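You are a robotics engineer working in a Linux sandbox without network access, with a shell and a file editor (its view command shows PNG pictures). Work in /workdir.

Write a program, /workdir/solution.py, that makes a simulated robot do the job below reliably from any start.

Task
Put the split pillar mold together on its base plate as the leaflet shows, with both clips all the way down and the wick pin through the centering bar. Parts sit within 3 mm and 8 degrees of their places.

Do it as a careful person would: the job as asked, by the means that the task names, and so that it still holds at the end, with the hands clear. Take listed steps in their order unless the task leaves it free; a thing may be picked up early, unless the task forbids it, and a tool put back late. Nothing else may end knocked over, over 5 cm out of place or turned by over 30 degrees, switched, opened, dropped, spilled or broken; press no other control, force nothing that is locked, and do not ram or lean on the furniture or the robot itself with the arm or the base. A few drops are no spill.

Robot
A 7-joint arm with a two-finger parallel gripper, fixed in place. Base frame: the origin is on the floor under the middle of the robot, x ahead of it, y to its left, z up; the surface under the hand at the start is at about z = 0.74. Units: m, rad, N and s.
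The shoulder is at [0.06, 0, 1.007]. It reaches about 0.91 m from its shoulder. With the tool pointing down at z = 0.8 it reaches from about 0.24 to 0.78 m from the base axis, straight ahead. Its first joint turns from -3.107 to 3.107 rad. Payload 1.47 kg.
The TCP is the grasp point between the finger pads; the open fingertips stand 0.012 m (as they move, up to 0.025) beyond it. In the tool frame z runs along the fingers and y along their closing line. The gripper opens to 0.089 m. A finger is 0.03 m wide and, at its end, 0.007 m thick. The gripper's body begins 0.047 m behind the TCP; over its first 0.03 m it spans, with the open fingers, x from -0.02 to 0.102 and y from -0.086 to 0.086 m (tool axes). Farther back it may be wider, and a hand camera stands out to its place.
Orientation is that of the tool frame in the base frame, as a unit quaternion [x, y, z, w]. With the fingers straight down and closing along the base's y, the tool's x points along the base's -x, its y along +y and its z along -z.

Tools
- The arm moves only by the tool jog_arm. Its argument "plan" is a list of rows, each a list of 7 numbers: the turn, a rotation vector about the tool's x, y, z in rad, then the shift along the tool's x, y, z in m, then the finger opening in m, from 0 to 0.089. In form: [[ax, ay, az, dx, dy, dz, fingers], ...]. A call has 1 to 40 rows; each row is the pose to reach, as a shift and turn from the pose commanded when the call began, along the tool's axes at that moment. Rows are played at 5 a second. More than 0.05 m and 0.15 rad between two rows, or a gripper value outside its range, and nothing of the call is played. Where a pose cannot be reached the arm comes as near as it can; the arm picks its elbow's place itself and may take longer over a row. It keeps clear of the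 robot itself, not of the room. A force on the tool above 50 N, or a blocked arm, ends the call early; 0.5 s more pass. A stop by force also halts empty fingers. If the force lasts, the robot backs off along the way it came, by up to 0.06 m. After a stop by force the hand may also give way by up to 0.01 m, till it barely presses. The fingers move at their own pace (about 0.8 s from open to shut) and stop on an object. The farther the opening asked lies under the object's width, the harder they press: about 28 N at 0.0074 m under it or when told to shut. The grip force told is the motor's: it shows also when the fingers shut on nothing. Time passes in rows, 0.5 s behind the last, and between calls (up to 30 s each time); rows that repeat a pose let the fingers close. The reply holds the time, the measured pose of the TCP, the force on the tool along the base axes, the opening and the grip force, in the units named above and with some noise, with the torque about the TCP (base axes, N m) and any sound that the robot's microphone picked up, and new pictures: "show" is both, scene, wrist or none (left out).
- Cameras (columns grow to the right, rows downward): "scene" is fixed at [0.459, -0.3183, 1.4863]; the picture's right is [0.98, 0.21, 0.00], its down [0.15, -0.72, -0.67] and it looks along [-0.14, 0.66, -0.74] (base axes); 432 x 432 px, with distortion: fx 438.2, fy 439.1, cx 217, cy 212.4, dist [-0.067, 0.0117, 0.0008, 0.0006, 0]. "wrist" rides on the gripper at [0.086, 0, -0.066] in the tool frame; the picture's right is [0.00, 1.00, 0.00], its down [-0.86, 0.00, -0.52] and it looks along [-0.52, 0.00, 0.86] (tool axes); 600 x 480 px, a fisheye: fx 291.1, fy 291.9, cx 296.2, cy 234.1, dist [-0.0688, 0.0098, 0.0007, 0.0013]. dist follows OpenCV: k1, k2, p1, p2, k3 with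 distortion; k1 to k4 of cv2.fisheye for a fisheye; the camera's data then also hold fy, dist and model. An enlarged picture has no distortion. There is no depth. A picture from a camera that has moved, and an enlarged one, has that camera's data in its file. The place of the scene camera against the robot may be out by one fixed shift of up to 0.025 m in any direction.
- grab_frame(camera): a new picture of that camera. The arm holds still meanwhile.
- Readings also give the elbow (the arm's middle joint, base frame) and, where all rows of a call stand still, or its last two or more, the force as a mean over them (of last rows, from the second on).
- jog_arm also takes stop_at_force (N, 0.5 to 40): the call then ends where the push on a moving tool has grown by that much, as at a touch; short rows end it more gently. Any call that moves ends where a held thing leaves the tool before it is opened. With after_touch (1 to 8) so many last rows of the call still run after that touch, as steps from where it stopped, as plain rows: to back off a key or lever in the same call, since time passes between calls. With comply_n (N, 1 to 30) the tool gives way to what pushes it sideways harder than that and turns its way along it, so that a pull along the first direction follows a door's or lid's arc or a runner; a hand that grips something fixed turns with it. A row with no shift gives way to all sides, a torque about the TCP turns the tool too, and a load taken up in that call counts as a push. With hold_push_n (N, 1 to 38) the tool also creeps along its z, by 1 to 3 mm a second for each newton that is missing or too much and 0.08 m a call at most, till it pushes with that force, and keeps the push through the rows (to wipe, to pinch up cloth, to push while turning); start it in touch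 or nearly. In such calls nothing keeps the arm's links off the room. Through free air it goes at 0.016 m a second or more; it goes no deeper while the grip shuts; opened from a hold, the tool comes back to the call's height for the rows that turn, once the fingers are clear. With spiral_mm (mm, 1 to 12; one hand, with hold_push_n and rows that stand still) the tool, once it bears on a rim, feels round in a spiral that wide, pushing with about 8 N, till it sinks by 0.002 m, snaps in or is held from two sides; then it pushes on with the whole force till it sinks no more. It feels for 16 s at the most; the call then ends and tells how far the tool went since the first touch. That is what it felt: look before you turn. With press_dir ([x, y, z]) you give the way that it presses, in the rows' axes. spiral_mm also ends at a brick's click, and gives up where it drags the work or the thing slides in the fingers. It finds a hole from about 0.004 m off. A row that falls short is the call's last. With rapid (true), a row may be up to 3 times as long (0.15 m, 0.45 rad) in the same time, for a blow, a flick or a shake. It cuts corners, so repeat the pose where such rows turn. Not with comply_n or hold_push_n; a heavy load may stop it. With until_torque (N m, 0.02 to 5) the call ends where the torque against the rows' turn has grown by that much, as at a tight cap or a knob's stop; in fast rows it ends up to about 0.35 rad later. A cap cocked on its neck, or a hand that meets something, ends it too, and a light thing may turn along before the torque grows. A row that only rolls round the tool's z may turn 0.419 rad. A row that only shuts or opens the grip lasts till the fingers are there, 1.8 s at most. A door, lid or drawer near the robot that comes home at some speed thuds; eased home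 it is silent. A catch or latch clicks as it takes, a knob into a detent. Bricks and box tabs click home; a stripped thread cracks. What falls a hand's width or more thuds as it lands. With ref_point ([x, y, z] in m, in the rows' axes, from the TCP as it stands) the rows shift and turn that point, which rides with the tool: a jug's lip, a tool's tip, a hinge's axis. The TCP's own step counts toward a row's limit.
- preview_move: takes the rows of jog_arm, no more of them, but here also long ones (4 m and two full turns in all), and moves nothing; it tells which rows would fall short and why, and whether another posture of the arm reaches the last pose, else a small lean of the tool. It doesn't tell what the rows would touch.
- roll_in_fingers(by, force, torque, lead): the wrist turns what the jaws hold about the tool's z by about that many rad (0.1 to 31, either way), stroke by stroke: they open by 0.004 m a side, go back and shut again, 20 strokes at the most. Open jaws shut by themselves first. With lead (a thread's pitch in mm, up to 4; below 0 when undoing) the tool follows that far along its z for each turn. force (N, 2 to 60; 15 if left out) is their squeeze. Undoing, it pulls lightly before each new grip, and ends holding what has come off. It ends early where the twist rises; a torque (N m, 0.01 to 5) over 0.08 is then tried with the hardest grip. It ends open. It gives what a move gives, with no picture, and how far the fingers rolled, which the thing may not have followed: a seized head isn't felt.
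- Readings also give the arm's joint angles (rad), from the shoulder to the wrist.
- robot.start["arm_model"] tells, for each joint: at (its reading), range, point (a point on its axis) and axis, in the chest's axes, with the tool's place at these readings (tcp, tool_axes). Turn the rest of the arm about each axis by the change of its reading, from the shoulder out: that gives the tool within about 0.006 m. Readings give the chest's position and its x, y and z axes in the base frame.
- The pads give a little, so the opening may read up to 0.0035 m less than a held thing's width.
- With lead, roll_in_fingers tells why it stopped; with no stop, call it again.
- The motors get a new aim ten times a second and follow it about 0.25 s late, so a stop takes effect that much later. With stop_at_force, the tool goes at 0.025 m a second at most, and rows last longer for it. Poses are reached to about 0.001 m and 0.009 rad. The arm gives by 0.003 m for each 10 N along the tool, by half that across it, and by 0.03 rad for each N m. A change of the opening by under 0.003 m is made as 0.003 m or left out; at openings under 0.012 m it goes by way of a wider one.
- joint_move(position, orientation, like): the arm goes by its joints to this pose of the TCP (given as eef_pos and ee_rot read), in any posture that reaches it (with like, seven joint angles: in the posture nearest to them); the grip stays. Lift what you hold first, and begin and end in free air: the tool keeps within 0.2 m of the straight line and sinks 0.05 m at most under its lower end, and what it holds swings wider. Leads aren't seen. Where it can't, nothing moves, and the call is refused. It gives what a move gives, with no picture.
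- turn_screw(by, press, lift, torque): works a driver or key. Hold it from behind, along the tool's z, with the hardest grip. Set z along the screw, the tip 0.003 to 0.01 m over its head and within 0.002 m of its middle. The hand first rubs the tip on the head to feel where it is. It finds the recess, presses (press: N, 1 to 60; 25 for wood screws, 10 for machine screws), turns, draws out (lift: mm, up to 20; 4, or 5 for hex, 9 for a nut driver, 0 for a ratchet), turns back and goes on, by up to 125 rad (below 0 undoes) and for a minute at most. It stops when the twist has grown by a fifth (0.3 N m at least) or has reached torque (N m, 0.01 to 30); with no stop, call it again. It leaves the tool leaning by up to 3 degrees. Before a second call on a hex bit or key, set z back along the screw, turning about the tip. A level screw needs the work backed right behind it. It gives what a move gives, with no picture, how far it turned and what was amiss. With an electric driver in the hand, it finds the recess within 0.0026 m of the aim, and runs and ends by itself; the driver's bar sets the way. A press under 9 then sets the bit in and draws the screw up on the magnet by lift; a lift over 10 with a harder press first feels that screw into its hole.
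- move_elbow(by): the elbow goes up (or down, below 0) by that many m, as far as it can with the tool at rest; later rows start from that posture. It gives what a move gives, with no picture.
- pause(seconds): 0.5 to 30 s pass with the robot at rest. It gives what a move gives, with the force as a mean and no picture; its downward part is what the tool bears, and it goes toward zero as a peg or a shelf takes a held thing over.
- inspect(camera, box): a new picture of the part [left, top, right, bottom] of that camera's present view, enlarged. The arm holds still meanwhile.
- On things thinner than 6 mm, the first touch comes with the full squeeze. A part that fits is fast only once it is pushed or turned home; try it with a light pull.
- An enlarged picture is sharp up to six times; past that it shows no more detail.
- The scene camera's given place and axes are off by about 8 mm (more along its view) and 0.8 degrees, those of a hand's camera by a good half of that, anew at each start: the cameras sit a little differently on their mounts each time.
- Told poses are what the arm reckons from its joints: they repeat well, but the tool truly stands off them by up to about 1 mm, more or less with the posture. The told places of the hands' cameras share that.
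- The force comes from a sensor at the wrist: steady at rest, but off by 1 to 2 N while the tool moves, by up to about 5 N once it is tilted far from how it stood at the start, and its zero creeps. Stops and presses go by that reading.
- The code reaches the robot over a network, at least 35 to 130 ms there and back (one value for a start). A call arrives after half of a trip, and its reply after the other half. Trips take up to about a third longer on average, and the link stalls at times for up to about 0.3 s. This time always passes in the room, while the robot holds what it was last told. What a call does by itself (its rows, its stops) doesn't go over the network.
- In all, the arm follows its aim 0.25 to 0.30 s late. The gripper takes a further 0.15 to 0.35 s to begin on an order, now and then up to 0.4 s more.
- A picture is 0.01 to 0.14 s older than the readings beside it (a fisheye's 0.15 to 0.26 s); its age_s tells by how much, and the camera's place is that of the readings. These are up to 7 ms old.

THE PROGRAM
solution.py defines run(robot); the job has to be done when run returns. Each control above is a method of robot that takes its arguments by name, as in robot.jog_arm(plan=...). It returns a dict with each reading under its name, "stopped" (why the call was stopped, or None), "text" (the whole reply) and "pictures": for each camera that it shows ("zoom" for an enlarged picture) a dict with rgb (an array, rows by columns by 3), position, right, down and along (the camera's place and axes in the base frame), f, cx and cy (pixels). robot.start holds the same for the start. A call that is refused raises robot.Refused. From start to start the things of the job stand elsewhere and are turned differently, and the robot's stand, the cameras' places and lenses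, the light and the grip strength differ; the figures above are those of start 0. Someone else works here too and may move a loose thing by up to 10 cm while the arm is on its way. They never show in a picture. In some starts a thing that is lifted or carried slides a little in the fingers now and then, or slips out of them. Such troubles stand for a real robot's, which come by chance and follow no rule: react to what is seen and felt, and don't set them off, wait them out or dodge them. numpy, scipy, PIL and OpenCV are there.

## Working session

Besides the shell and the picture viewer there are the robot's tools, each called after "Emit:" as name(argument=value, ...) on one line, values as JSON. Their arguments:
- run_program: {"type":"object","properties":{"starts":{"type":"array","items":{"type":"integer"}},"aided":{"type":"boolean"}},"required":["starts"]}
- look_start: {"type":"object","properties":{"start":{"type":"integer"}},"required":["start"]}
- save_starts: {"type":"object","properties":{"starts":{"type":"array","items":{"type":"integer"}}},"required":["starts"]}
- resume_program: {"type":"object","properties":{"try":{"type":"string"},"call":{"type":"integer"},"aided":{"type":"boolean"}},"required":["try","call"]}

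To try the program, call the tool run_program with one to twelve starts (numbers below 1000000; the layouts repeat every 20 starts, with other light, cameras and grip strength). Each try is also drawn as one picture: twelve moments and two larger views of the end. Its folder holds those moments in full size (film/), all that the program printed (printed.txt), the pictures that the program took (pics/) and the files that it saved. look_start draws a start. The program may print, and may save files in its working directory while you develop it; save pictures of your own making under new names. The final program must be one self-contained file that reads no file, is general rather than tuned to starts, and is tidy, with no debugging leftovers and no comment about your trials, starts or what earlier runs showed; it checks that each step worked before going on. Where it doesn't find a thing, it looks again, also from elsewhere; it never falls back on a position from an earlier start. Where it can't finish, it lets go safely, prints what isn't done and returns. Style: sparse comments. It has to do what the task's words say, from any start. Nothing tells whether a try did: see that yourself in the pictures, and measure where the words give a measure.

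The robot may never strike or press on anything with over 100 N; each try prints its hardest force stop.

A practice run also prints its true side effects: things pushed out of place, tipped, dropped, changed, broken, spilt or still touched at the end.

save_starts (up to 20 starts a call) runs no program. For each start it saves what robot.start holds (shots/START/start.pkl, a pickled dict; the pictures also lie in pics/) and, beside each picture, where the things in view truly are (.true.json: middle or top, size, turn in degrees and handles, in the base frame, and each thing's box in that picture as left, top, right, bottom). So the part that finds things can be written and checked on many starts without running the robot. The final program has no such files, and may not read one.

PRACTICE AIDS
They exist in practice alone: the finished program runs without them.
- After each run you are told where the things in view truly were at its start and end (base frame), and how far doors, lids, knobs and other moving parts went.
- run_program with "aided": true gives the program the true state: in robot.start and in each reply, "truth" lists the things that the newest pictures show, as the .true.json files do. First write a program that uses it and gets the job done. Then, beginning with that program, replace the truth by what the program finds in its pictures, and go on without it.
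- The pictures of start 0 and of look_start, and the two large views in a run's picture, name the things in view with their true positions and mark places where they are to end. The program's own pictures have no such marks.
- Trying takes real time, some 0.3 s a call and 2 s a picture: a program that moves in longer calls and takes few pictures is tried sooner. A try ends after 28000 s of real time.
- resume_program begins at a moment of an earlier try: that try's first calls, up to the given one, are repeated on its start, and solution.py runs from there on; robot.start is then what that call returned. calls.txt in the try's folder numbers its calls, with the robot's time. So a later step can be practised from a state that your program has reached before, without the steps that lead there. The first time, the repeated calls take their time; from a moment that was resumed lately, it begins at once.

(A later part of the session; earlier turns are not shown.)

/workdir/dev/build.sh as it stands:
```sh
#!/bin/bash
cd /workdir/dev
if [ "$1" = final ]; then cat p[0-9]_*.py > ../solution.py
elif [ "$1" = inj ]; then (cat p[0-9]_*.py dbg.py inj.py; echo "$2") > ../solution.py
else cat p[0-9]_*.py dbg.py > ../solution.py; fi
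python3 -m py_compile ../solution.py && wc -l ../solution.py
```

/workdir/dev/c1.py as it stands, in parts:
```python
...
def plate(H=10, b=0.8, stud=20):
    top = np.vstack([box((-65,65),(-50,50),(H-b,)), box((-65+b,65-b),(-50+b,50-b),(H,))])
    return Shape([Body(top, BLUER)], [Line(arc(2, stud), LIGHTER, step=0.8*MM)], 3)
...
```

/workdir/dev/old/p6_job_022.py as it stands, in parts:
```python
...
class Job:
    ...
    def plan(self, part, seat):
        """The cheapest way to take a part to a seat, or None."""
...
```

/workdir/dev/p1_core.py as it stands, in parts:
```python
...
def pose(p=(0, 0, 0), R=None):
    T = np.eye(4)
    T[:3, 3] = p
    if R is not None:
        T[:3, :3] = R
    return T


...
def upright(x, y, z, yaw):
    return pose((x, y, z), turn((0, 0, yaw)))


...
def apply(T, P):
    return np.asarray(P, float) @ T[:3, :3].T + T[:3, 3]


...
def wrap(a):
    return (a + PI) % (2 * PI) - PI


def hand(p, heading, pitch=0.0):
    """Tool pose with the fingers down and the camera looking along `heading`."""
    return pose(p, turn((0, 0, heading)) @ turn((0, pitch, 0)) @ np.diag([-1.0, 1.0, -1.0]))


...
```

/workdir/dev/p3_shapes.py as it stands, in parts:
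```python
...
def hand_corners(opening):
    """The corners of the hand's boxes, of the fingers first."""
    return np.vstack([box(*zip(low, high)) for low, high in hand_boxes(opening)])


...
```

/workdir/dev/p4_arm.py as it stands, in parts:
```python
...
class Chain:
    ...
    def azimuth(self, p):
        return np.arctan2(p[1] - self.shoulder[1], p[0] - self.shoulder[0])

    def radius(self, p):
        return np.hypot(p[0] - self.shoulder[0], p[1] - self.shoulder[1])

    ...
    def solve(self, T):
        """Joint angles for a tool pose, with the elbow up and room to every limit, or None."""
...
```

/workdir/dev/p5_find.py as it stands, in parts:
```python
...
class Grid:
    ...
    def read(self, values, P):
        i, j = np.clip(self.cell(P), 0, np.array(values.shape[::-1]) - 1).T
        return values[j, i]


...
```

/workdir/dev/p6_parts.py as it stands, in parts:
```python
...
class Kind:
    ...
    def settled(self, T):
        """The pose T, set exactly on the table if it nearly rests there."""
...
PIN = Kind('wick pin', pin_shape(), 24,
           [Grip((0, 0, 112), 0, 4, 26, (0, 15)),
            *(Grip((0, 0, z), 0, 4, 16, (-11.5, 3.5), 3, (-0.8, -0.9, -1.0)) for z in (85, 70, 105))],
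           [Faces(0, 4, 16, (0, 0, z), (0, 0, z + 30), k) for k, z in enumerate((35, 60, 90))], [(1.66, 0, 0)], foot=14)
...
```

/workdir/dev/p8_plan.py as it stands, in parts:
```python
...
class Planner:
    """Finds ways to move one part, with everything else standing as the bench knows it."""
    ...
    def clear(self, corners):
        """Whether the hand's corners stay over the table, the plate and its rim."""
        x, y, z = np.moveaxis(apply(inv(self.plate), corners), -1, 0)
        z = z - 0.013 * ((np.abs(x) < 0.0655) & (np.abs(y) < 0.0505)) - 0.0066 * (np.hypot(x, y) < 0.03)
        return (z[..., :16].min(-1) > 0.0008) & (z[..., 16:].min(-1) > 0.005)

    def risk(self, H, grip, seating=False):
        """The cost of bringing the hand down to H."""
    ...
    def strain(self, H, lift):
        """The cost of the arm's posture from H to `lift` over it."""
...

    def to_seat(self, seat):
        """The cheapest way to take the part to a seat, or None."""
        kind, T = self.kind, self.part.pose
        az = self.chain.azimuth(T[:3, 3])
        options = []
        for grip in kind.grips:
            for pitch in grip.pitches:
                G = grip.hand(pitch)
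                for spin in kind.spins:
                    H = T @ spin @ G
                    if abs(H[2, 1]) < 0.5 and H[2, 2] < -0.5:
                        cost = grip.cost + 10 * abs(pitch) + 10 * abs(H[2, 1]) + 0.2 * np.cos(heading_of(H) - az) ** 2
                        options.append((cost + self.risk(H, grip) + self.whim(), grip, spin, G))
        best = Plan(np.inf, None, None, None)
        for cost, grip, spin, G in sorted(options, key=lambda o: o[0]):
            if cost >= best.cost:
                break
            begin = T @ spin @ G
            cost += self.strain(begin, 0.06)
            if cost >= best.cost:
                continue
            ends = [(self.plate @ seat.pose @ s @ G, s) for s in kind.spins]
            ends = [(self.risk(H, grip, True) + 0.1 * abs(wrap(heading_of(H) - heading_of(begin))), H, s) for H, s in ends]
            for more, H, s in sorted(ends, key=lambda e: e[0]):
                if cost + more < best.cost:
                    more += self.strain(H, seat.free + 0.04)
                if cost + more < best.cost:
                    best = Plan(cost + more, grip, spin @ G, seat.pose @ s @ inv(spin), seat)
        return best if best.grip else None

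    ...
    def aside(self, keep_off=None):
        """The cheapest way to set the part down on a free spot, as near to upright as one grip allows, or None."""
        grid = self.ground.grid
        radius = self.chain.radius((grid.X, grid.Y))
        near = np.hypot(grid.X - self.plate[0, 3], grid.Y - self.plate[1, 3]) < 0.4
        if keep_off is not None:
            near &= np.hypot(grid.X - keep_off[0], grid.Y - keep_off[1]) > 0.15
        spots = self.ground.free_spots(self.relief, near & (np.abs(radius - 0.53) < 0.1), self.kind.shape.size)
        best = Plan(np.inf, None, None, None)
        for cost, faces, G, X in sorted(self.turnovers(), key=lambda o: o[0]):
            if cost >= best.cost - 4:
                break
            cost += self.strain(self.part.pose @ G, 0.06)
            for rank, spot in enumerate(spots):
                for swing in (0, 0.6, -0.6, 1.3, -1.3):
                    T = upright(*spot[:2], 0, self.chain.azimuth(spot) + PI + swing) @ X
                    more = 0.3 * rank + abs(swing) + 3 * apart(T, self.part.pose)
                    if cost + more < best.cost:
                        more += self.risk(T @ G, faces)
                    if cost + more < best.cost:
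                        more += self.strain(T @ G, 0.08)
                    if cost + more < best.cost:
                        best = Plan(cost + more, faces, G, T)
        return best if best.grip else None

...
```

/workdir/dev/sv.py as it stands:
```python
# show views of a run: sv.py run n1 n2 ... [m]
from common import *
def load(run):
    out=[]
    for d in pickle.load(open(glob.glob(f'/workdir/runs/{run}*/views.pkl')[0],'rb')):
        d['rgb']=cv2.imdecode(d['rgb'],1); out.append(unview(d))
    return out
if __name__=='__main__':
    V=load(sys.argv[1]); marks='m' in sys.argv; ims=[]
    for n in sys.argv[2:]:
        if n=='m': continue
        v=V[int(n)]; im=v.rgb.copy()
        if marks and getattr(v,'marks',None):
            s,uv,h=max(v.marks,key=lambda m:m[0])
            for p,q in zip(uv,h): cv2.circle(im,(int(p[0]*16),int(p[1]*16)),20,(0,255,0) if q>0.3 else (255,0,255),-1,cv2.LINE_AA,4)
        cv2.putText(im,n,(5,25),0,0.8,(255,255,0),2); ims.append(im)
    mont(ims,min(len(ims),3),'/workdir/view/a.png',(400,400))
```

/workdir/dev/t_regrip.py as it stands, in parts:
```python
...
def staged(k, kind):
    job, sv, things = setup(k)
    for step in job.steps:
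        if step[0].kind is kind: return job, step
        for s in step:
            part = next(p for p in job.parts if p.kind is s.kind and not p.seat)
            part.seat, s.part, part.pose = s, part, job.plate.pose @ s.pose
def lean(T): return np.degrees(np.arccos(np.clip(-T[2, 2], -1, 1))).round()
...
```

```bash
cd /workdir/dev && sed -i 's/p.pose = plan.goal$/p.pose = p.kind.settled(plan.goal)/' t_regrip.py && cat > g4.py <<'EOF'
from t_regrip import *
for k in range(20):
    job,step=staged(k,PIN); part=job.parts[1]; pl=Planner(job,part); out=[]
    for grip in PIN.grips[1:4]:
        for pitch in grip.pitches:
            G=grip.hand(pitch); n=[0,0]
            for s in PIN.spins:
                H=job.plate.pose@step[0].pose@s@G
                if pl.risk(H,grip,True)<np.inf:
                    n[0]+=1; n[1]+=pl.strain(H,0.049)<np.inf
            out.append('%d/%d'%(n[1],n[0]))
    print(k,'%.2f'%job.chain.radius(job.plate.middle),' '.join(out),flush=True)
EOF
(for k in CLIP SEAL; do python3 t_regrip.py $k 5; done > /tmp/h.txt 2>&1 & python3 g4.py; wait; cut -c1-110 /tmp/h.txt)
```

```text
0 0.50 17/22 15/22 15/22 14/22 15/22 13/21 17/22 17/22 15/22
1 0.42 22/22 21/22 20/22 22/22 21/22 16/19 22/22 22/22 20/22
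2 0.35 19/22 15/21 15/21 19/21 16/21 9/16 20/22 18/22 16/22
3 0.53 18/24 17/22 15/22 17/22 17/22 13/20 19/24 18/24 16/23
4 0.40 21/21 19/19 19/19 19/19 19/19 19/19 22/22 21/21 21/21
5 0.37 21/21 17/21 14/21 18/21 17/21 14/21 22/22 20/21 14/21
6 0.49 19/20 14/18 14/18 17/18 13/18 9/15 20/21 16/20 15/20
7 0.45 18/21 18/21 18/21 18/21 18/21 18/21 20/22 19/21 18/21
8 0.46 19/19 16/19 14/17 19/19 14/17 12/17 21/21 19/19 16/19
9 0.63 10/20 10/20 6/20 10/20 9/20 5/20 12/22 10/20 9/20
10 0.58 13/21 12/21 12/21 13/21 12/20 10/19 14/22 13/22 12/21
11 0.45 20/21 18/21 16/19 19/19 16/19 16/19 21/21 21/21 18/21
12 0.36 22/22 20/22 17/20 22/22 18/20 17/20 24/24 20/22 19/22
13 0.45 24/24 20/20 18/18 19/19 18/18 17/18 24/24 24/24 20/22
14 0.51 20/24 17/23 16/22 19/24 16/22 13/20 20/24 19/24 18/24
15 0.57 16/20 16/20 15/20 16/20 16/20 15/20 16/21 16/20 15/20
16 0.51 17/22 16/22 12/20 16/22 14/20 12/20 17/22 16/22 14/22
17 0.52 18/22 13/19 13/19 15/19 13/19 13/19 19/24 16/22 16/22
18 0.43 24/24 23/24 22/24 24/24 24/24 21/24 24/24 24/24 22/24
19 0.40 22/22 18/20 14/16 19/20 14/16 11/11 24/24 24/24 18/20
rest 1 lay 17 r 0.49 dplate 0.11 rel -162: |  c4 11>79 | SEAT c3 0>0 2s
rest 1 lay 12 r 0.46 dplate 0.11 rel -140: |  c4 11>79 | SEAT c3 0>0 2s
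rest 1 lay 13 r 0.54 dplate 0.10 rel -92: |  c10 11>79 | SEAT c3 0>0 2s
rest 1 lay 0 r 0.40 dplate 0.15 rel 49: |  c4 11>79 | SEAT c3 0>0 2s
rest 1 lay 14 r 0.51 dplate 0.14 rel 151: |  c4 11>79 | SEAT c3 0>0 2s
rest 2 lay 17 r 0.51 dplate 0.14 rel -81: |  c5 11>79 | SEAT c3 0>0 2s
rest 2 lay 1 r 0.33 dplate 0.12 rel -44: |  c5 11>79 | SEAT c5 11>11 2s
rest 2 lay 1 r 0.38 dplate 0.18 rel 40: |  c5 11>79 | SEAT c5 11>11 2s
rest 2 lay 16 r 0.43 dplate 0.15 rel 118: |  c5 11>79 | SEAT c3 0>0 2s
rest 2 lay 8 r 0.37 dplate 0.23 rel -54: |  c4 11>79 | SEAT c3 0>0 2s
rest 3 lay 0 r 0.46 dplate 0.15 rel -88: |  c4 11>79 | SEAT c3 0>0 2s
rest 3 lay 6 r 0.35 dplate 0.16 rel -178: |  c6 11>79 | SEAT c3 0>0 2s
rest 3 lay 13 r 0.49 dplate 0.14 rel -148: |  c5 11>79 | SEAT c3 0>0 1s
rest 3 lay 7 r 0.52 dplate 0.25 rel 37: |  c4 11>79 | SEAT c3 0>0 1s
rest 3 lay 5 r 0.47 dplate 0.11 rel -99: |  c8 11>79 | SEAT c3 0>0 2s
rest 1 lay 17 r 0.61 dplate 0.15 rel -162: |  c8 20>70 | SEAT c0 0>0 2s
rest 1 lay 12 r 0.33 dplate 0.20 rel 27: |  c2 26>64 | SEAT c0 0>0 2s
rest 1 lay 9 r 0.60 dplate 0.13 rel 44: |  c6 32>58 | SEAT c0 0>0 2s
rest 1 lay 19 r 0.55 dplate 0.14 rel -13: |  c5 20>70 | SEAT c0 0>0 2s
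rest 1 lay 15 r 0.43 dplate 0.19 rel 139: |  c1 26>64 | SEAT c0 0>0 2s
```

```bash
cd /workdir/dev && cat > g5.py <<'EOF'
from t_regrip import *
job,step=staged(9,PIN); part=job.parts[1]
part.pose=upright(0.5,-0.1,0,0.3)@PIN.rests[1]
for it in range(3):
    pl=Planner(job,part); plan=pl.aside(); part.pose=PIN.settled(plan.goal); pl=Planner(job,part)
    print(part.middle, 'rel',np.degrees(wrap(np.arctan2(part.pose[1, 2], part.pose[0, 2]) - job.chain.azimuth(part.middle))), pl.to_seat(step[0]))
    for grip in PIN.grips[1:4]:
        for pitch in grip.pitches:
            G=grip.hand(pitch)
            for s in PIN.spins:
                H=part.pose@s@G
                if abs(H[2,1])<0.1 and H[2,2]<-0.5: print('  ',grip.point[2],pitch,lean(H),'%.1f'%pl.risk(H,grip),pl.clear(apply(H,hand_corners(grip.width))),'%.1f'%pl.strain(H,0.06), job.chain.solve(H))
EOF
python3 g5.py | head -32
```

```text
[0.62  0.015 0.753] rel -2.5444437451708134e-14 <common.Plan object at 0x7f5eb20db950>
   0.085 -0.8 44.0 0.0 True inf None
   0.085 -0.9 38.0 0.0 True inf None
   0.085 -1.0 33.0 0.0 True inf None
   0.07 -0.8 44.0 0.0 True inf None
   0.07 -0.9 38.0 0.0 True inf None
   0.07 -1.0 33.0 0.0 True 1.6 [-0.258  1.255  0.75   0.781 -0.606  1.854 -2.904]
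   0.105 -0.8 44.0 0.0 True inf None
   0.105 -0.9 38.0 0.0 True inf None
   0.105 -1.0 33.0 0.0 True inf None
[0.62  0.015 0.753] rel 145.62253229215062 <common.Plan object at 0x7f5ecab44b50>
   0.085 -0.8 44.0 inf True inf [ 0.329  0.431 -0.2    2.202 -1.777  0.419  2.41 ]
   0.085 -0.9 38.0 inf True inf [ 1.098  0.726 -0.895  2.362  0.147 -0.116  0.879]
   0.085 -1.0 33.0 inf True 1.8 [ 0.967  0.624 -0.818  2.322  0.016 -0.013  0.894]
   0.07 -0.8 44.0 inf True inf [ 0.32   0.459 -0.219  2.161 -1.772  0.393  2.39 ]
   0.07 -0.9 38.0 inf True inf [ 1.036  0.732 -0.868  2.323  0.132 -0.112  0.866]
   0.07 -1.0 33.0 3.0 True 1.8 [ 0.901  0.633 -0.783  2.28  -0.002 -0.005  0.885]
   0.105 -0.8 44.0 inf True inf [ 0.348  0.397 -0.18   2.254 -1.776  0.451  2.435]
   0.105 -0.9 38.0 inf True inf [ 0.443  0.408 -0.334  2.236 -1.568  0.303  2.228]
   0.105 -1.0 33.0 inf True 1.7 [ 1.057  0.614 -0.864  2.375  0.04  -0.02   0.909]
[0.62  0.015 0.753] rel 145.62253229215062 <common.Plan object at 0x7f5eb189d2b0>
   0.085 -0.8 44.0 inf True inf [ 0.329  0.431 -0.2    2.202 -1.777  0.419  2.41 ]
   0.085 -0.9 38.0 inf True inf [ 1.098  0.726 -0.895  2.362  0.147 -0.116  0.879]
   0.085 -1.0 33.0 inf True 1.8 [ 0.967  0.624 -0.818  2.322  0.016 -0.013  0.894]
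   0.07 -0.8 44.0 inf True inf [ 0.32   0.459 -0.219  2.161 -1.772  0.393  2.39 ]
   0.07 -0.9 38.0 inf True inf [ 1.036  0.732 -0.868  2.323  0.132 -0.112  0.866]
   0.07 -1.0 33.0 3.0 True 1.8 [ 0.901  0.633 -0.783  2.28  -0.002 -0.005  0.885]
   0.105 -0.8 44.0 inf True inf [ 0.348  0.397 -0.18   2.254 -1.776  0.451  2.435]
   0.105 -0.9 38.0 inf True inf [ 0.443  0.408 -0.334  2.236 -1.568  0.303  2.228]
   0.105 -1.0 33.0 inf True 1.7 [ 1.057  0.614 -0.864  2.375  0.04  -0.02   0.909]
```

```bash
cd /workdir/dev && python3 - <<'EOF'
s=open('p8_plan.py').read()
s=s.replace('''    def to_seat(self, seat):
        """The cheapest way to take the part to a seat, or None."""
        kind, T = self.kind, self.part.pose
''','''    def to_seat(self, seat, T=None):
        """The cheapest way to take the part, from where it is or from the pose T, to a seat, or None."""
        kind, T = self.kind, self.part.pose if T is None else T
''')
s=s.replace('''                        more += self.strain(T @ G, 0.08)
''','''                        more += self.strain(T @ G, 0.08)
                    if cost + more < best.cost and self.kind is PIN:
                        more += 10 * (self.to_seat(next(s for s in self.bench.seats if s.kind is PIN), T) is None)
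''')
open('p8_plan.py','w').write(s)
EOF
python3 t_regrip.py PIN 12 | grep -v ": | SEAT"; ./build.sh inj "SEED, CHANCE, SPAN, LIFT, TILT, KINDS = 1, 0.7, (0.1, 0.9), (0, 0.03), 0.15, (SEAL, PIN, HALF, CLIP, COLLAR, BAR)"
```

```text
rest 1 lay 17 r 0.66 dplate 0.17 rel 5: |  c24 0>5 | SEAT c15 33>57 6s
rest 1 lay 12 r 0.48 dplate 0.13 rel 39: |  c31 26>31 | SEAT c11 44>46 4s
rest 1 lay 8 r 0.60 dplate 0.14 rel -9: |  c22 0>5 | SEAT c11 44>46 4s
rest 1 lay 15 r 0.51 dplate 0.10 rel 26: |  c23 0>5 | SEAT c15 33>57 5s
rest 1 lay 5 r 0.50 dplate 0.15 rel 167: |  c24 11>17 | SEAT c15 33>57 4s
rest 1 lay 9 r 0.54 dplate 0.13 rel -134: | half  c-4 0>0 |  c25 0>5 | SEAT c13 44>46 12s
rest 1 lay 9 r 0.50 dplate 0.16 rel -2: | SHOVE wick pin True |  c26 0>5 | SEAT c14 33>57 16s
1888 ../solution.py
```

Emit:
run_program(starts=[1,9,16,18], aided=true)

```text
start 1: the program ran to its end; ended at 1066 s after 756 calls; force stops 0; side effects: none; picture: runs/030_start1/film.png
truly, at the start (base frame, m): mold base plate middle [0.395, 0.257, 0.75], turned -140.0 degrees; mold seal middle [0.269, 0.424, 0.748], turned 81.0 degrees; wick pin middle [0.605, 0.349, 0.82], turned -41.0 degrees; mold half middle [0.352, 0.385, 0.79], turned -42.0 degrees; mold half middle [0.658, 0.151, 0.79], turned 141.0 degrees; mold clip middle [0.355, 0.163, 0.769], turned -25.0 degrees; mold clip middle [0.254, 0.542, 0.769], turned 137.0 degrees; pouring collar middle [0.219, 0.612, 0.754], turned -125.0 degrees; centering bar middle [0.532, 0.111, 0.748], turned -7.0 degrees; wick pin holder middle [0.605, 0.349, 0.751], turned -41.0 degrees
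truly, at the end (base frame, m): mold base plate middle [0.395, 0.257, 0.75], turned -140.0 degrees; mold seal middle [0.395, 0.257, 0.761], turned 4.0 degrees; wick pin middle [0.395, 0.257, 0.827], turned -51.0 degrees; mold half middle [0.387, 0.266, 0.803], turned 40.0 degrees; mold half middle [0.403, 0.247, 0.803], turned -140.0 degrees; mold clip middle [0.421, 0.278, 0.8], turned 40.0 degrees; mold clip middle [0.369, 0.235, 0.8], turned -139.0 degrees; pouring collar middle [0.395, 0.257, 0.856], turned -129.0 degrees; centering bar middle [0.396, 0.257, 0.871], turned 40.0 degrees; wick pin holder middle [0.605, 0.349, 0.751], turned -41.0 degrees; pillar mold leaflet middle [0.475, 0.634, 0.873], turned -51.0 degrees
The seal slipped out of the fingers; looking for it.
The half slipped out of the fingers; looking for it.
The half slipped out of the fingers; looking for it.
The clip slipped out of the fingers; looking for it.
The centering bar slipped out of the fingers; looking for it.
The mold is put together.
LET seal 19/22 h57; SLIP seal; again seal; LET half 6/14 h40; SLIP half; again half; aside; LET half 20/27 h55; SLIP half; SEAT None half; again half; again half; aside; LET clip 18/26 h90; SLIP clip; again clip; aside; no route; LET centering bar 10/24 h49; SLIP centering bar; again centering bar | real 952 s

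start 9: the program ran to its end; ended at 640 s after 425 calls; force stops 5, the hardest at 81 N; side effects: none; picture: runs/030_start9/film.png
truly, at the start (base frame, m): mold base plate middle [0.611, -0.309, 0.75], turned -94.0 degrees; mold seal middle [0.45, 0.142, 0.748], turned 79.0 degrees; wick pin middle [0.56, -0.132, 0.82], turned -91.0 degrees; mold half middle [0.521, 0.102, 0.79], turned -109.0 degrees; mold half middle [0.501, -0.255, 0.79], turned 64.0 degrees; mold clip middle [0.419, -0.046, 0.769], turned -93.0 degrees; mold clip middle [0.326, 0.264, 0.769], turned 81.0 degrees; pouring collar middle [0.569, 0.239, 0.754], turned -88.0 degrees; centering bar middle [0.419, -0.369, 0.748], turned 14.0 degrees
truly, at the end (base frame, m): mold base plate middle [0.603, -0.313, 0.75], turned -94.0 degrees; mold seal middle [0.603, -0.313, 0.761], turned 86.0 degrees; wick pin middle [0.669, -0.302, 0.755], turned 29.0 degrees; mold half middle [0.521, 0.102, 0.79], turned -109.0 degrees; mold half middle [0.501, -0.255, 0.79], turned 64.0 degrees; mold clip middle [0.419, -0.046, 0.769], turned -93.0 degrees; mold clip middle [0.326, 0.264, 0.769], turned 81.0 degrees; pouring collar middle [0.569, 0.239, 0.754], turned -88.0 degrees; centering bar middle [0.419, -0.369, 0.748], turned 14.0 degrees; wick pin holder middle [0.56, -0.132, 0.751], turned -91.0 degrees; sample candle pair middle [0.82, -0.17, 0.834], turned 90.0 degrees; carousel leaflet middle [0.86, -0.572, 0.873], turned 0.0 degrees; orange wax cube middle [0.995, -0.286, 0.753], turned 102.0 degrees
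The wick pin slipped out of the fingers; looking for it.
Stopped: the hand cannot get at the wick pin
Not in place: wick pin, half, half, clip, clip, collar, centering bar
LET wick pin 9/11 h59; SLIP wick pin; SEAT False seal; again seal; TRAVEL FAILED; TRAVEL FAILED; TRAVEL FAILED; TRAVEL FAILED; TRAVEL FAILED; TRAVEL FAILED; JUMP STOP the force on the tool passed its limit at 63 N (th; TRAVEL FAILED; JUMP STOP the force on the tool passed its limit at 54 N (th; TRAVEL FAILED; JUMP STOP the force on the tool passed its limit at 81 N (th; TRAVEL FAILED; JUMP STOP the force on the tool passed its limit at 50 N (th; TRAVEL FAILED; JUMP STOP the force on the tool passed its limit at 80 N (th; TRAVEL FAILED; again wick pin; SHOVE seal; aside; SHOVE wick pin | real 567 s

start 16: the program ran to its end; ended at 1659 s after 1145 calls; force stops 0; side effects: none; picture: runs/030_start16/film.png
truly, at the start (base frame, m): mold base plate middle [0.568, -0.04, 0.75], turned 74.0 degrees; mold seal middle [0.348, -0.126, 0.748], turned -151.0 degrees; wick pin middle [0.632, -0.191, 0.82], turned -113.0 degrees; mold half middle [0.508, 0.101, 0.79], turned -60.0 degrees; mold half middle [0.482, -0.274, 0.79], turned 50.0 degrees; mold clip middle [0.503, -0.196, 0.769], turned -132.0 degrees; mold clip middle [0.394, 0.237, 0.769], turned 90.0 degrees; pouring collar middle [0.364, 0.068, 0.754], turned -169.0 degrees; centering bar middle [0.446, -0.441, 0.748], turned 126.0 degrees; wick pin holder middle [0.632, -0.191, 0.751], turned -113.0 degrees; pillar mold leaflet middle [0.796, 0.113, 0.873], turned -91.0 degrees
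truly, at the end (base frame, m): mold base plate middle [0.565, -0.042, 0.75], turned 74.0 degrees; wick pin middle [0.565, -0.042, 0.827], turned 19.0 degrees; mold half middle [0.577, -0.046, 0.803], turned -107.0 degrees; mold half middle [0.553, -0.039, 0.803], turned 73.0 degrees; mold clip middle [0.555, -0.074, 0.8], turned -107.0 degrees; mold clip middle [0.575, -0.01, 0.8], turned 73.0 degrees; pouring collar middle [0.565, -0.042, 0.856], turned -73.0 degrees; centering bar middle [0.565, -0.041, 0.871], turned -107.0 degrees; wick pin holder middle [0.633, -0.191, 0.751], turned -114.0 degrees; pillar mold leaflet middle [0.796, 0.113, 0.873], turned -91.0 degrees; sample candle pair middle [0.82, -0.22, 0.834], turned 90.0 degrees
The seal slipped out of the fingers; looking for it.
The wick pin slipped out of the fingers; looking for it.
The half slipped out of the fingers; looking for it.
The clip slipped out of the fingers; looking for it.
The clip slipped out of the fingers; looking for it.
The collar slipped out of the fingers; looking for it.
The centering bar slipped out of the fingers; looking for it.
The mold is put together.
LET seal 3/13 h40; SLIP seal; TRAVEL FAILED; TRAVEL FAILED; again seal; LET wick pin 2/10 h75; SLIP wick pin; SEAT False seal; again seal; again wick pin; SHOVE seal; aside; aside; LET half 4/12 h61; SLIP half; again half; aside; LET clip 14/21 h59; SLIP clip; again clip; aside; LET clip 4/20 h29; SLIP clip; TRAVEL FAILED; TRAVEL FAILED; again clip; aside; no route; LET collar 17/25 h127; SLIP collar; again collar; aside; LET centering bar 33/38 h145; SLIP centering bar; again centering bar; aside; no route; aside; no route | real 1481 s

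start 18: the program ran to its end; ended at 328 s after 264 calls; force stops 0; side effects: none; picture: runs/030_start18/film.png
truly, at the start (base frame, m): mold base plate middle [0.238, 0.386, 0.75], turned 119.0 degrees; mold seal middle [0.126, 0.641, 0.748], turned -111.0 degrees; wick pin middle [0.418, 0.47, 0.82], turned -73.0 degrees; mold half middle [0.232, 0.636, 0.79], turned -49.0 degrees; mold half middle [0.385, 0.207, 0.79], turned 93.0 degrees; mold clip middle [0.439, 0.397, 0.769], turned -38.0 degrees; mold clip middle [0.031, 0.534, 0.769], turned 126.0 degrees; pouring collar middle [0.083, 0.47, 0.754], turned -78.0 degrees; centering bar middle [0.567, 0.421, 0.748], turned 161.0 degrees; wick pin holder middle [0.418, 0.47, 0.751], turned -73.0 degrees; pillar mold leaflet middle [0.301, 0.797, 0.873], turned -55.0 degrees; sample candle pair middle [0.629, 0.601, 0.834], turned 135.0 degrees
truly, at the end (base frame, m): mold base plate middle [0.238, 0.386, 0.75], turned 119.0 degrees; mold seal middle [0.237, 0.386, 0.761], turned -118.0 degrees; wick pin middle [0.3, 0.435, 0.754], turned -95.0 degrees; mold half middle [0.232, 0.636, 0.79], turned -49.0 degrees; mold half middle [0.385, 0.207, 0.79], turned 93.0 degrees; mold clip middle [0.439, 0.397, 0.769], turned -38.0 degrees; mold clip middle [0.031, 0.534, 0.769], turned 126.0 degrees; pouring collar middle [0.083, 0.47, 0.754], turned -78.0 degrees; centering bar middle [0.567, 0.421, 0.748], turned 161.0 degrees; wick pin holder middle [0.419, 0.471, 0.751], turned -72.0 degrees; pillar mold leaflet middle [0.301, 0.797, 0.873], turned -55.0 degrees; sample candle pair middle [0.629, 0.601, 0.834], turned 135.0 degrees
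The seal slipped out of the fingers; looking for it.
The wick pin slipped out of the fingers; looking for it.
Stopped: the wick pin does not go into its place
Not in place: wick pin, half, half, clip, clip, collar, centering bar
LET seal 5/15 h36; SLIP seal; again seal; LET wick pin 3/14 h46; SLIP wick pin; again wick pin | real 329 s
```

```bash
cd /workdir && grep -v "see base" runs/030_start9/trace.txt | grep -A60 "LET wick" | cut -c1-290
```

```text
LET wick pin 9/11 h59
  150 SLIP wick pin [ 600.4 -272.1  919.7] 33.2 tilt 173 None
  159 inspect_seat seal SEAT False seal [-0.4 -1.4  5.1  1.  -0.4 -0.1] #33 0.86/98 0.86/98 
  166 matches seal #35 0.33 [ 611.7 -308.5  753. ] 94.7; 0.28 [ 611.8 -308.3  740. ] -8.8; 0.14 [ 614.7 -307.6  760.2] 112.2 tilt 90; 0.13 [ 608.4 -307.3  760.2] -108.2 tilt 90 
  166 examine seal 0.71 [ 611.5 -309.2  754.4] -139.1 #39 
  160 find_again again seal [ 611.5 -309.2  754.4] -139.1 
  193 matches wick pin #41 0.38 [ 638.7 -452.8  753.8] -87.2 tilt 95; 0.27 [ 471.6 -451.8  753.8] 86.5 tilt 95; 0.24 [ 496.8 -447.2  753.8] -87.5 tilt 95; 0.19 [ 650.8 -258.4  754. ] -1.6 
  193 examine wick pin 0.35 [ 638.9 -456.8  751.4] -86.4 tilt 98 #45 (cpu 5)
  211 examine wick pin 0.37 [ 572.8 -461.6  742.8] -89.8 tilt 93 #49 (cpu 5)
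  236 examine wick pin 0.37 [ 468.2 -462.7  737.8] -90.4 tilt 90 #53 (cpu 5)
  291 matches wick pin #67 0.42 [ 369.6 -459.2  753.8] 89.0 tilt 95; 0.27 [ 326.4 -458.4  753.8] 88.6 tilt 95; 0.26 [361.4 463.5 754. ] -3.2; 0.25 [ 783.9 -456.8  753.8] -88.1 tilt 95 
  291 examine wick pin 0.37 [ 479.2 -462.7  738. ] -90.0 tilt 90 #71 (cpu 5)
  315 examine wick pin 0.31 [ 485.8 -462.8  724.5] -90.1 tilt 83 #75 (cpu 5)
  339 examine wick pin 0.30 [321.6 467.9 769.1] 90.0 tilt 85 #79 (cpu 5)
  389 jump None [-0.215, -0.754, -0.007, 2.615, -0.009, 0.744, 0.002] [-0.5 -0.8 -0.   2.6 -0.   0.7  0. ] None 
  389 travel TRAVEL FAILED [ 389.3 -189.5 1060. ] 150.1 tilt 149 None 
  391 jump None [-0.272, -0.101, -0.072, 1.859, -0.002, 1.384, 0.002] [-0.5 -0.8 -0.   2.6 -0.   0.7  0. ] None 
  391 travel TRAVEL FAILED [ 389.3 -189.5 1060. ] 150.1 tilt 149 None 
  391 jump None [-0.272, -0.101, -0.072, 1.859, -0.002, 1.384, 0.002] [-0.8 -0.8 -0.   2.6 -0.   0.7  0. ] None 
  391 travel TRAVEL FAILED [ 318.6 -278.4 1060. ] 132.9 tilt 149 None 
  393 jump None [-0.492, -0.103, -0.035, 1.861, 0.0, 1.382, 0.002] [-0.8 -0.8 -0.   2.6 -0.   0.7  0. ] None 
  393 travel TRAVEL FAILED [ 318.6 -278.4 1060. ] 132.9 tilt 149 None 
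  393 jump None [-0.492, -0.103, -0.035, 1.861, 0.0, 1.382, 0.002] [-1.1 -0.8 -0.   2.6 -0.   0.7  0. ] None 
  393 travel TRAVEL FAILED [ 224.7 -342.4 1060. ] 115.7 tilt 149 None 
  395 jump None [-0.588, -0.103, -0.147, 1.861, -0.016, 1.382, 0.016] [-1.1 -0.8 -0.   2.6 -0.   0.7  0. ] None 
  395 travel TRAVEL FAILED [ 224.7 -342.4 1060. ] 115.7 tilt 149 None 
  395 matches wick pin #91 0.29 [288.2 702.7 753.8] -92.3 tilt 95; 0.26 [758.5 -62.9 753.8] -164.4 tilt 95; 0.25 [706.6  84.2 753.8] -163.8 tilt 95; 0.21 [418.1 -44.8 754. ] 1.6 
  409 jump False [1.253, 0.981, 0.031, 0.681, -0.021, 1.197, 0.511] [ 1.4  0.9  0.   0.8 -0.   1.1 -0.8] JUMP STOP the force on the tool passed its limit at 63 N (th 
  409 travel TRAVEL FAILED [195.6 747.4 950. ] -143.4 tilt 163 the force on the tool passed its limit at 63 N (the readings are from after the stop); the commanded pose is now the measured one 
  417 jump False [1.363, 0.84, 0.037, 0.916, -0.028, 1.112, -0.695] [ 1.4  0.9  0.   0.8 -0.   1.1 -0.8] JUMP STOP the force on the tool passed its limit at 54 N (th 
  415 travel TRAVEL FAILED [195.6 747.4 950. ] -143.4 tilt 163 the force on the tool passed its limit at 54 N (the readings are from after the stop); the commanded pose is now the measured one 
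  419 jump False [1.311, 0.962, 0.021, 0.634, 0.021, 1.438, -1.562] [ 1.4  1.   0.   0.6 -0.   1.5 -2.2] JUMP STOP the force on the tool passed its limit at 81 N (th 
  419 travel TRAVEL FAILED [178.9 681.3 950. ] 0.0 tilt 180 the force on the tool passed its limit at 81 N (the readings are from after the stop); the commanded pose is now the measured one 
  421 jump False [1.337, 0.869, -0.009, 0.778, 0.009, 1.389, -1.403] [ 1.3  0.3  0.   1.5  0.   1.3 -0.8] JUMP STOP the force on the tool passed its limit at 50 N (th 
  421 travel TRAVEL FAILED [ 170.8  436.1 1070. ] 0.0 tilt 180 the force on the tool passed its limit at 50 N (the readings are from after the stop); the commanded pose is now the measured one 
  422 jump False [1.285, 0.956, 0.065, 0.618, -0.044, 1.504, -1.754] [ 1.4  1.   0.   0.6 -0.   1.5 -2.2] JUMP STOP the force on the tool passed its limit at 80 N (th 
  422 travel TRAVEL FAILED [178.9 681.3 950. ] 0.0 tilt 180 the force on the tool passed its limit at 80 N (the readings are from after the stop); the commanded pose is now the measured one 
  395 examine wick pin 0.40 [291.6 710.2 734.4] -90.3 tilt 90 #93 
  424 examine wick pin 0.30 [761.7 -42.5 756.3] -160.9 tilt 90 #97 (cpu 6)
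  446 examine wick pin 0.28 [732.4  47.8 760. ] -158.1 tilt 99 #101 (cpu 5)
  182 find_again again wick pin [291.6 710.2 734.4] -90.3 tilt 90 (cpu 51)
  471 choose SHOVE seal (cpu 7)
  490 play True z 0.7877 F [-0.1, -0.2, 0.1] o 0.0000   
  492 play False z 0.7884 F [0.0, 0.1, 0.1] o 0.0000 stopped in row 7: the force on the tool changed by as much as was aske  
  499 examine seal 0.70 [ 603.7 -313.3  754.7] -54.0 #105 
  517 choose ---- seal aside cost 0.3 lean 11.0 -> 10.0 (cpu 3)
  527 see seal True [ 603.1 -313.1  754.7] -55.6 #106 0.60/98 0.64/98 
  529 see seal True [ 603.  -313.3  754.7] -64.1 #107 0.65/98 0.65/98 
  530 play True z 0.7822 F [-0.1, -0.1, 0.1] o 0.0540   
  535 see_held True o 0.0396 at [ 1.8 -0.3 32.1] axis [10.7  0.3] bias -0.4 #108 0.76/73 
  517 pick o 0.0396 
  536 route z 0.793..0.867 n 21 
  544 play False z 0.7726 F [-0.2, -0.2, 0.3] o 0.0396 stopped in row 12: the force on the tool changed by as much as was ask  
  555 examine seal 0.79 [625.3  12.9 740. ] 176.3 #112 
  571 choose ---- seal seat cost 0.0 lean 0.0 -> 0.0 
  577 see seal True [625.2  11.4 740. ] 174.4 #113 0.34/98 0.30/98 
  579 see seal True [624.9  11.  740. ] 158.2 #114 0.51/98 0.50/98 
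  581 play True z 0.7693 F [-0.4, -0.2, -0.1] o 0.0560   
  585 see_held True o 0.0396 at [-0.7 -0.1 29.2] axis [ 0.  -0.1] bias -2.2 #115 0.85/70 
  571 pick o 0.0396 
  587 route z 0.791..0.887 n 27 
```

```bash
cd /workdir && grep -v "see base" runs/030_start18/trace.txt | grep -A30 "LET wick" | cut -c1-220; echo ====; grep -v "see base" runs/030_start16/trace.txt | grep -A48 "LET wick" | cut -c1-200
```

```text
LET wick pin 3/14 h46
  184 SLIP wick pin [392.4 431.4 907.1] 33.0 tilt 177 None
  192 inspect_seat seal True [ 1.  -1.   4.   0.8  0.6  0.1] #43 0.86/98 0.86/98 
  200 matches wick pin #45 0.49 [361.5 426.6 753.8] -97.4 tilt 95; 0.32 [374.2 425.4 753.8] -97.1 tilt 95; 0.30 [234.2 298.4 753.8] -148.2 tilt 95; 0.29 [319.2 347.4 753.8] -149.0 tilt 95 
  200 examine wick pin 0.59 [361.2 427.6 753.6] -97.3 tilt 90 #49 
  193 find_again again wick pin [361.2 427.6 753.6] -97.3 tilt 90 (cpu 3)
  216 choose ---- wick pin seat cost 15.2 lean 44.0 -> 46.0 
  229 see wick pin True [361.9 428.1 753.6] -97.0 tilt 90 #50 0.47/158 0.47/158 
  231 see wick pin True [361.8 428.3 753.6] -97.0 tilt 90 #51 0.44/158 0.44/158 
  232 play True z 0.7776 F [0.0, 0.4, -0.2] o 0.0158   
  236 see_held True o 0.0040 at [38.1 -0.1 69.7] axis [-41.   -0.2] bias -0.5 #52 0.52/18 
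  216 pick o 0.0040 
  238 route z 0.810..0.927 n 25 
  250 see_held True o 0.0040 at [37.5 -0.1 69.1] axis [-41.   -0.4] bias -0.4 #53 0.67/14 
  254 see_held True o 0.0040 at [37.5 -0.5 69.2] axis [-41.   -0.3] bias 0.0 #55 0.64/14 
  255 play False z 0.8463 F [0.2, 0.4, 0.5] o 0.0040 stopped in row 7: the force on the tool changed by as much as was aske  
  260 see_held True o 0.0040 at [37.5 -0.4 69.2] axis [-41.   -0.3] bias 0.1 #57 0.67/13 
  261 play False z 0.8464 F [0.5, 0.9, 0.5] o 0.0040 stopped in row 7: the force on the tool changed by as much as was aske  
  265 see_held True o 0.0040 at [37.3 -0.4 69. ] axis [-41.   -0.3] bias 0.0 #59 0.67/13 
  267 play False z 0.8465 F [0.3, 0.5, 0.2] o 0.0040 stopped in row 8: the force on the tool changed by as much as was aske  
  271 see_held True o 0.0040 at [37.1 -0.4 68.8] axis [-41.   -0.4] bias 0.0 #61 0.67/13 
  272 play False z 0.8459 F [0.6, 0.4, 0.0] o 0.0040 stopped in row 8: the force on the tool changed by as much as was aske  
  277 see_held True o 0.0040 at [36.9 -0.3 68.6] axis [-41.   -0.4] bias 0.0 #63 0.67/13 
  278 play False z 0.8464 F [0.5, 0.3, 0.5] o 0.0040 stopped in row 6: the force on the tool changed by as much as was aske  
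  283 see_held True o 0.0040 at [36.8 -0.4 68.5] axis [-41.   -0.4] bias 0.1 #65 0.70/14 
  284 play False z 0.8462 F [0.4, 0.3, 0.4] o 0.0040 stopped in row 7: the force on the tool changed by as much as was aske  
  289 see_held True o 0.0040 at [36.8 -0.4 68.5] axis [-41.   -0.4] bias 0.0 #67 0.71/14 
  290 play False z 0.8462 F [0.4, 0.4, 0.7] o 0.0040 stopped in row 7: the force on the tool changed by as much as was aske  
  294 see_held True o 0.0040 at [36.6 -0.4 68.3] axis [-41.   -0.4] bias 0.0 #69 0.76/13 
  296 play False z 0.8386 F [0.3, 0.7, 0.8] o 0.0040 stopped in row 11: the force on the tool changed by as much as was ask  
  300 route z 0.803..0.927 n 26 
====
LET wick pin 2/10 h75
  185 SLIP wick pin [ 621.6 -165.1  934.9] 142.3 tilt 170 None
  193 inspect_seat seal SEAT False seal [ 0.1 -1.5  5.6  1.1 -0.1  0. ] #42 0.85/98 0.85/98 
  200 matches seal #44 0.26 [569.5 -38.6 740. ] -1.5; 0.22 [569.  -39.4 753. ] 88.1; 0.14 [571.6 -39.9 760.2] 65.8 tilt 90; 0.13 [742.7  18.5 760.2] -99.6 tilt 90 
  200 examine seal 0.72 [569.  -39.9 754. ] -47.0 #48 
  194 find_again again seal [569.  -39.9 754. ] -47.0 
  227 matches wick pin #50 0.48 [ 607.8 -156.6  753.8] -86.1 tilt 95; 0.36 [ 624.8 -155.2  753.8] -86.0 tilt 95; 0.30 [ 693.6 -105.8  753.8] 178.3 tilt 95; 0.26 [694.4 -37.1 753.8] 178.2 tilt 95 
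  227 examine wick pin 0.54 [ 607.7 -156.5  753.8] -86.0 tilt 95 #54 (cpu 5)
  216 find_again again wick pin [ 607.7 -156.5  753.8] -86.0 tilt 95 (cpu 6)
  243 choose SHOVE seal (cpu 11)
  268 play True z 0.7872 F [0.0, 0.0, -0.2] o 0.0000   
  270 play False z 0.7888 F [-0.2, 0.1, 0.2] o 0.0000 stopped in row 6: the force on the tool changed by as much as was aske  
  277 examine seal 0.68 [565.7 -42.8 754.2] -41.2 #58 
  290 choose ---- seal aside cost 1.4 lean 11.0 -> 10.0 (cpu 3)
  304 see seal True [565.4 -42.8 754.2] -40.7 #59 0.67/98 0.61/98 
  305 see seal True [565.  -42.5 754.2] -39.7 #60 0.67/99 0.73/99 
  307 play True z 0.7816 F [0.0, -0.1, 1.4] o 0.0539   
  311 see_held True o 0.0395 at [-6.3  0.4 33.2] axis [-9.6  0.6] bias 1.4 #61 0.74/77 
  290 pick o 0.0395 
  313 route z 0.794..0.890 n 43 
  325 play False z 0.7728 F [-0.2, 0.1, 0.6] o 0.0395 stopped in row 12: the force on the tool changed by as much as was ask  
  336 examine seal 0.77 [557.6 256.1 740. ] -157.3 #65 
  352 choose ---- seal seat cost 0.0 lean 0.0 -> 0.0 
  362 see seal True [556.7 256.6 740. ] -143.2 #66 0.49/98 0.41/98 
  364 see seal True [556.5 256.1 740. ] -151.0 #67 0.64/98 0.53/98 
  366 play True z 0.7691 F [-0.2, -0.1, 0.1] o 0.0556   
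  370 see_held True o 0.0395 at [-0.4  0.6 29.4] axis [-0.1  0. ] bias -0.7 #68 0.83/70 
  352 pick o 0.0395 
  372 route z 0.791..0.838 n 20 
  376 see_held True o 0.0395 at [-0.5  0.5 29.5] axis [0.4 0. ] bias -0.1 #69 0.84/71 
  379 see_held True o 0.0395 at [-0.6  0.6 29.5] axis [0.6 0. ] bias 0.0 #71 0.84/71 
  380 play False z 0.7856 F [-0.1, -0.1, 0.2] o 0.0395 stopped in row 11: the force on the tool changed by as much as was ask  
  372 insert seal short 3.1 
  390 play False z 0.7974 F [-0.2, 0.1, 0.6] o 0.0196 stopped in row 8: the force on the tool changed by as much as was aske  
  390 push F [-2.8  0.9 18.6] 
  387 press press seal -0.3 
  413 inspect_seat seal True [-0.3  1.4  2.8 -0.3 -0.2  0.4] #74 0.86/98 0.86/98 
  372 place ok 
  414 choose ---- wick pin aside cost 22.8 lean 0.0 -> 5.0 (cpu 3)
  423 see wick pin True [ 606.9 -156.7  753.8] -85.8 tilt 95 #75 0.45/109 0.49/109 
  425 see wick pin True [ 607.5 -157.7  753.8] -86.2 tilt 95 #76 0.47/109 0.48/109 
  426 play True z 0.7707 F [-0.3, 0.0, 0.0] o 0.0161   
  431 see_held True o 0.0038 at [51.9  0.6 16.8] axis [-57.1  -0.4] bias 1.2 #77 0.50/59 
  414 pick o 0.0038 
  433 route z 0.798..0.898 n 36 
  443 play True z 0.7710 F [-0.4, -0.1, 0.2] o 0.0038   
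  454 examine wick pin 0.58 [615.8 282.3 753.8] -63.6 tilt 95 #81 
  470 choose ---- wick pin seat cost 11.6 lean 49.0 -> 46.0 
  481 see wick pin True [616.  281.7 753.8] -63.8 tilt 95 #82 0.53/159 0.53/159 
```

```bash
cd /workdir/dev && python3 sv.py 030_start9 40 41 38 42 92 93 m && cp ../view/a.png ../view/b.png && python3 sv.py 030_start18 46 47 48 50 52 55 m
```

```text
(no output)
```

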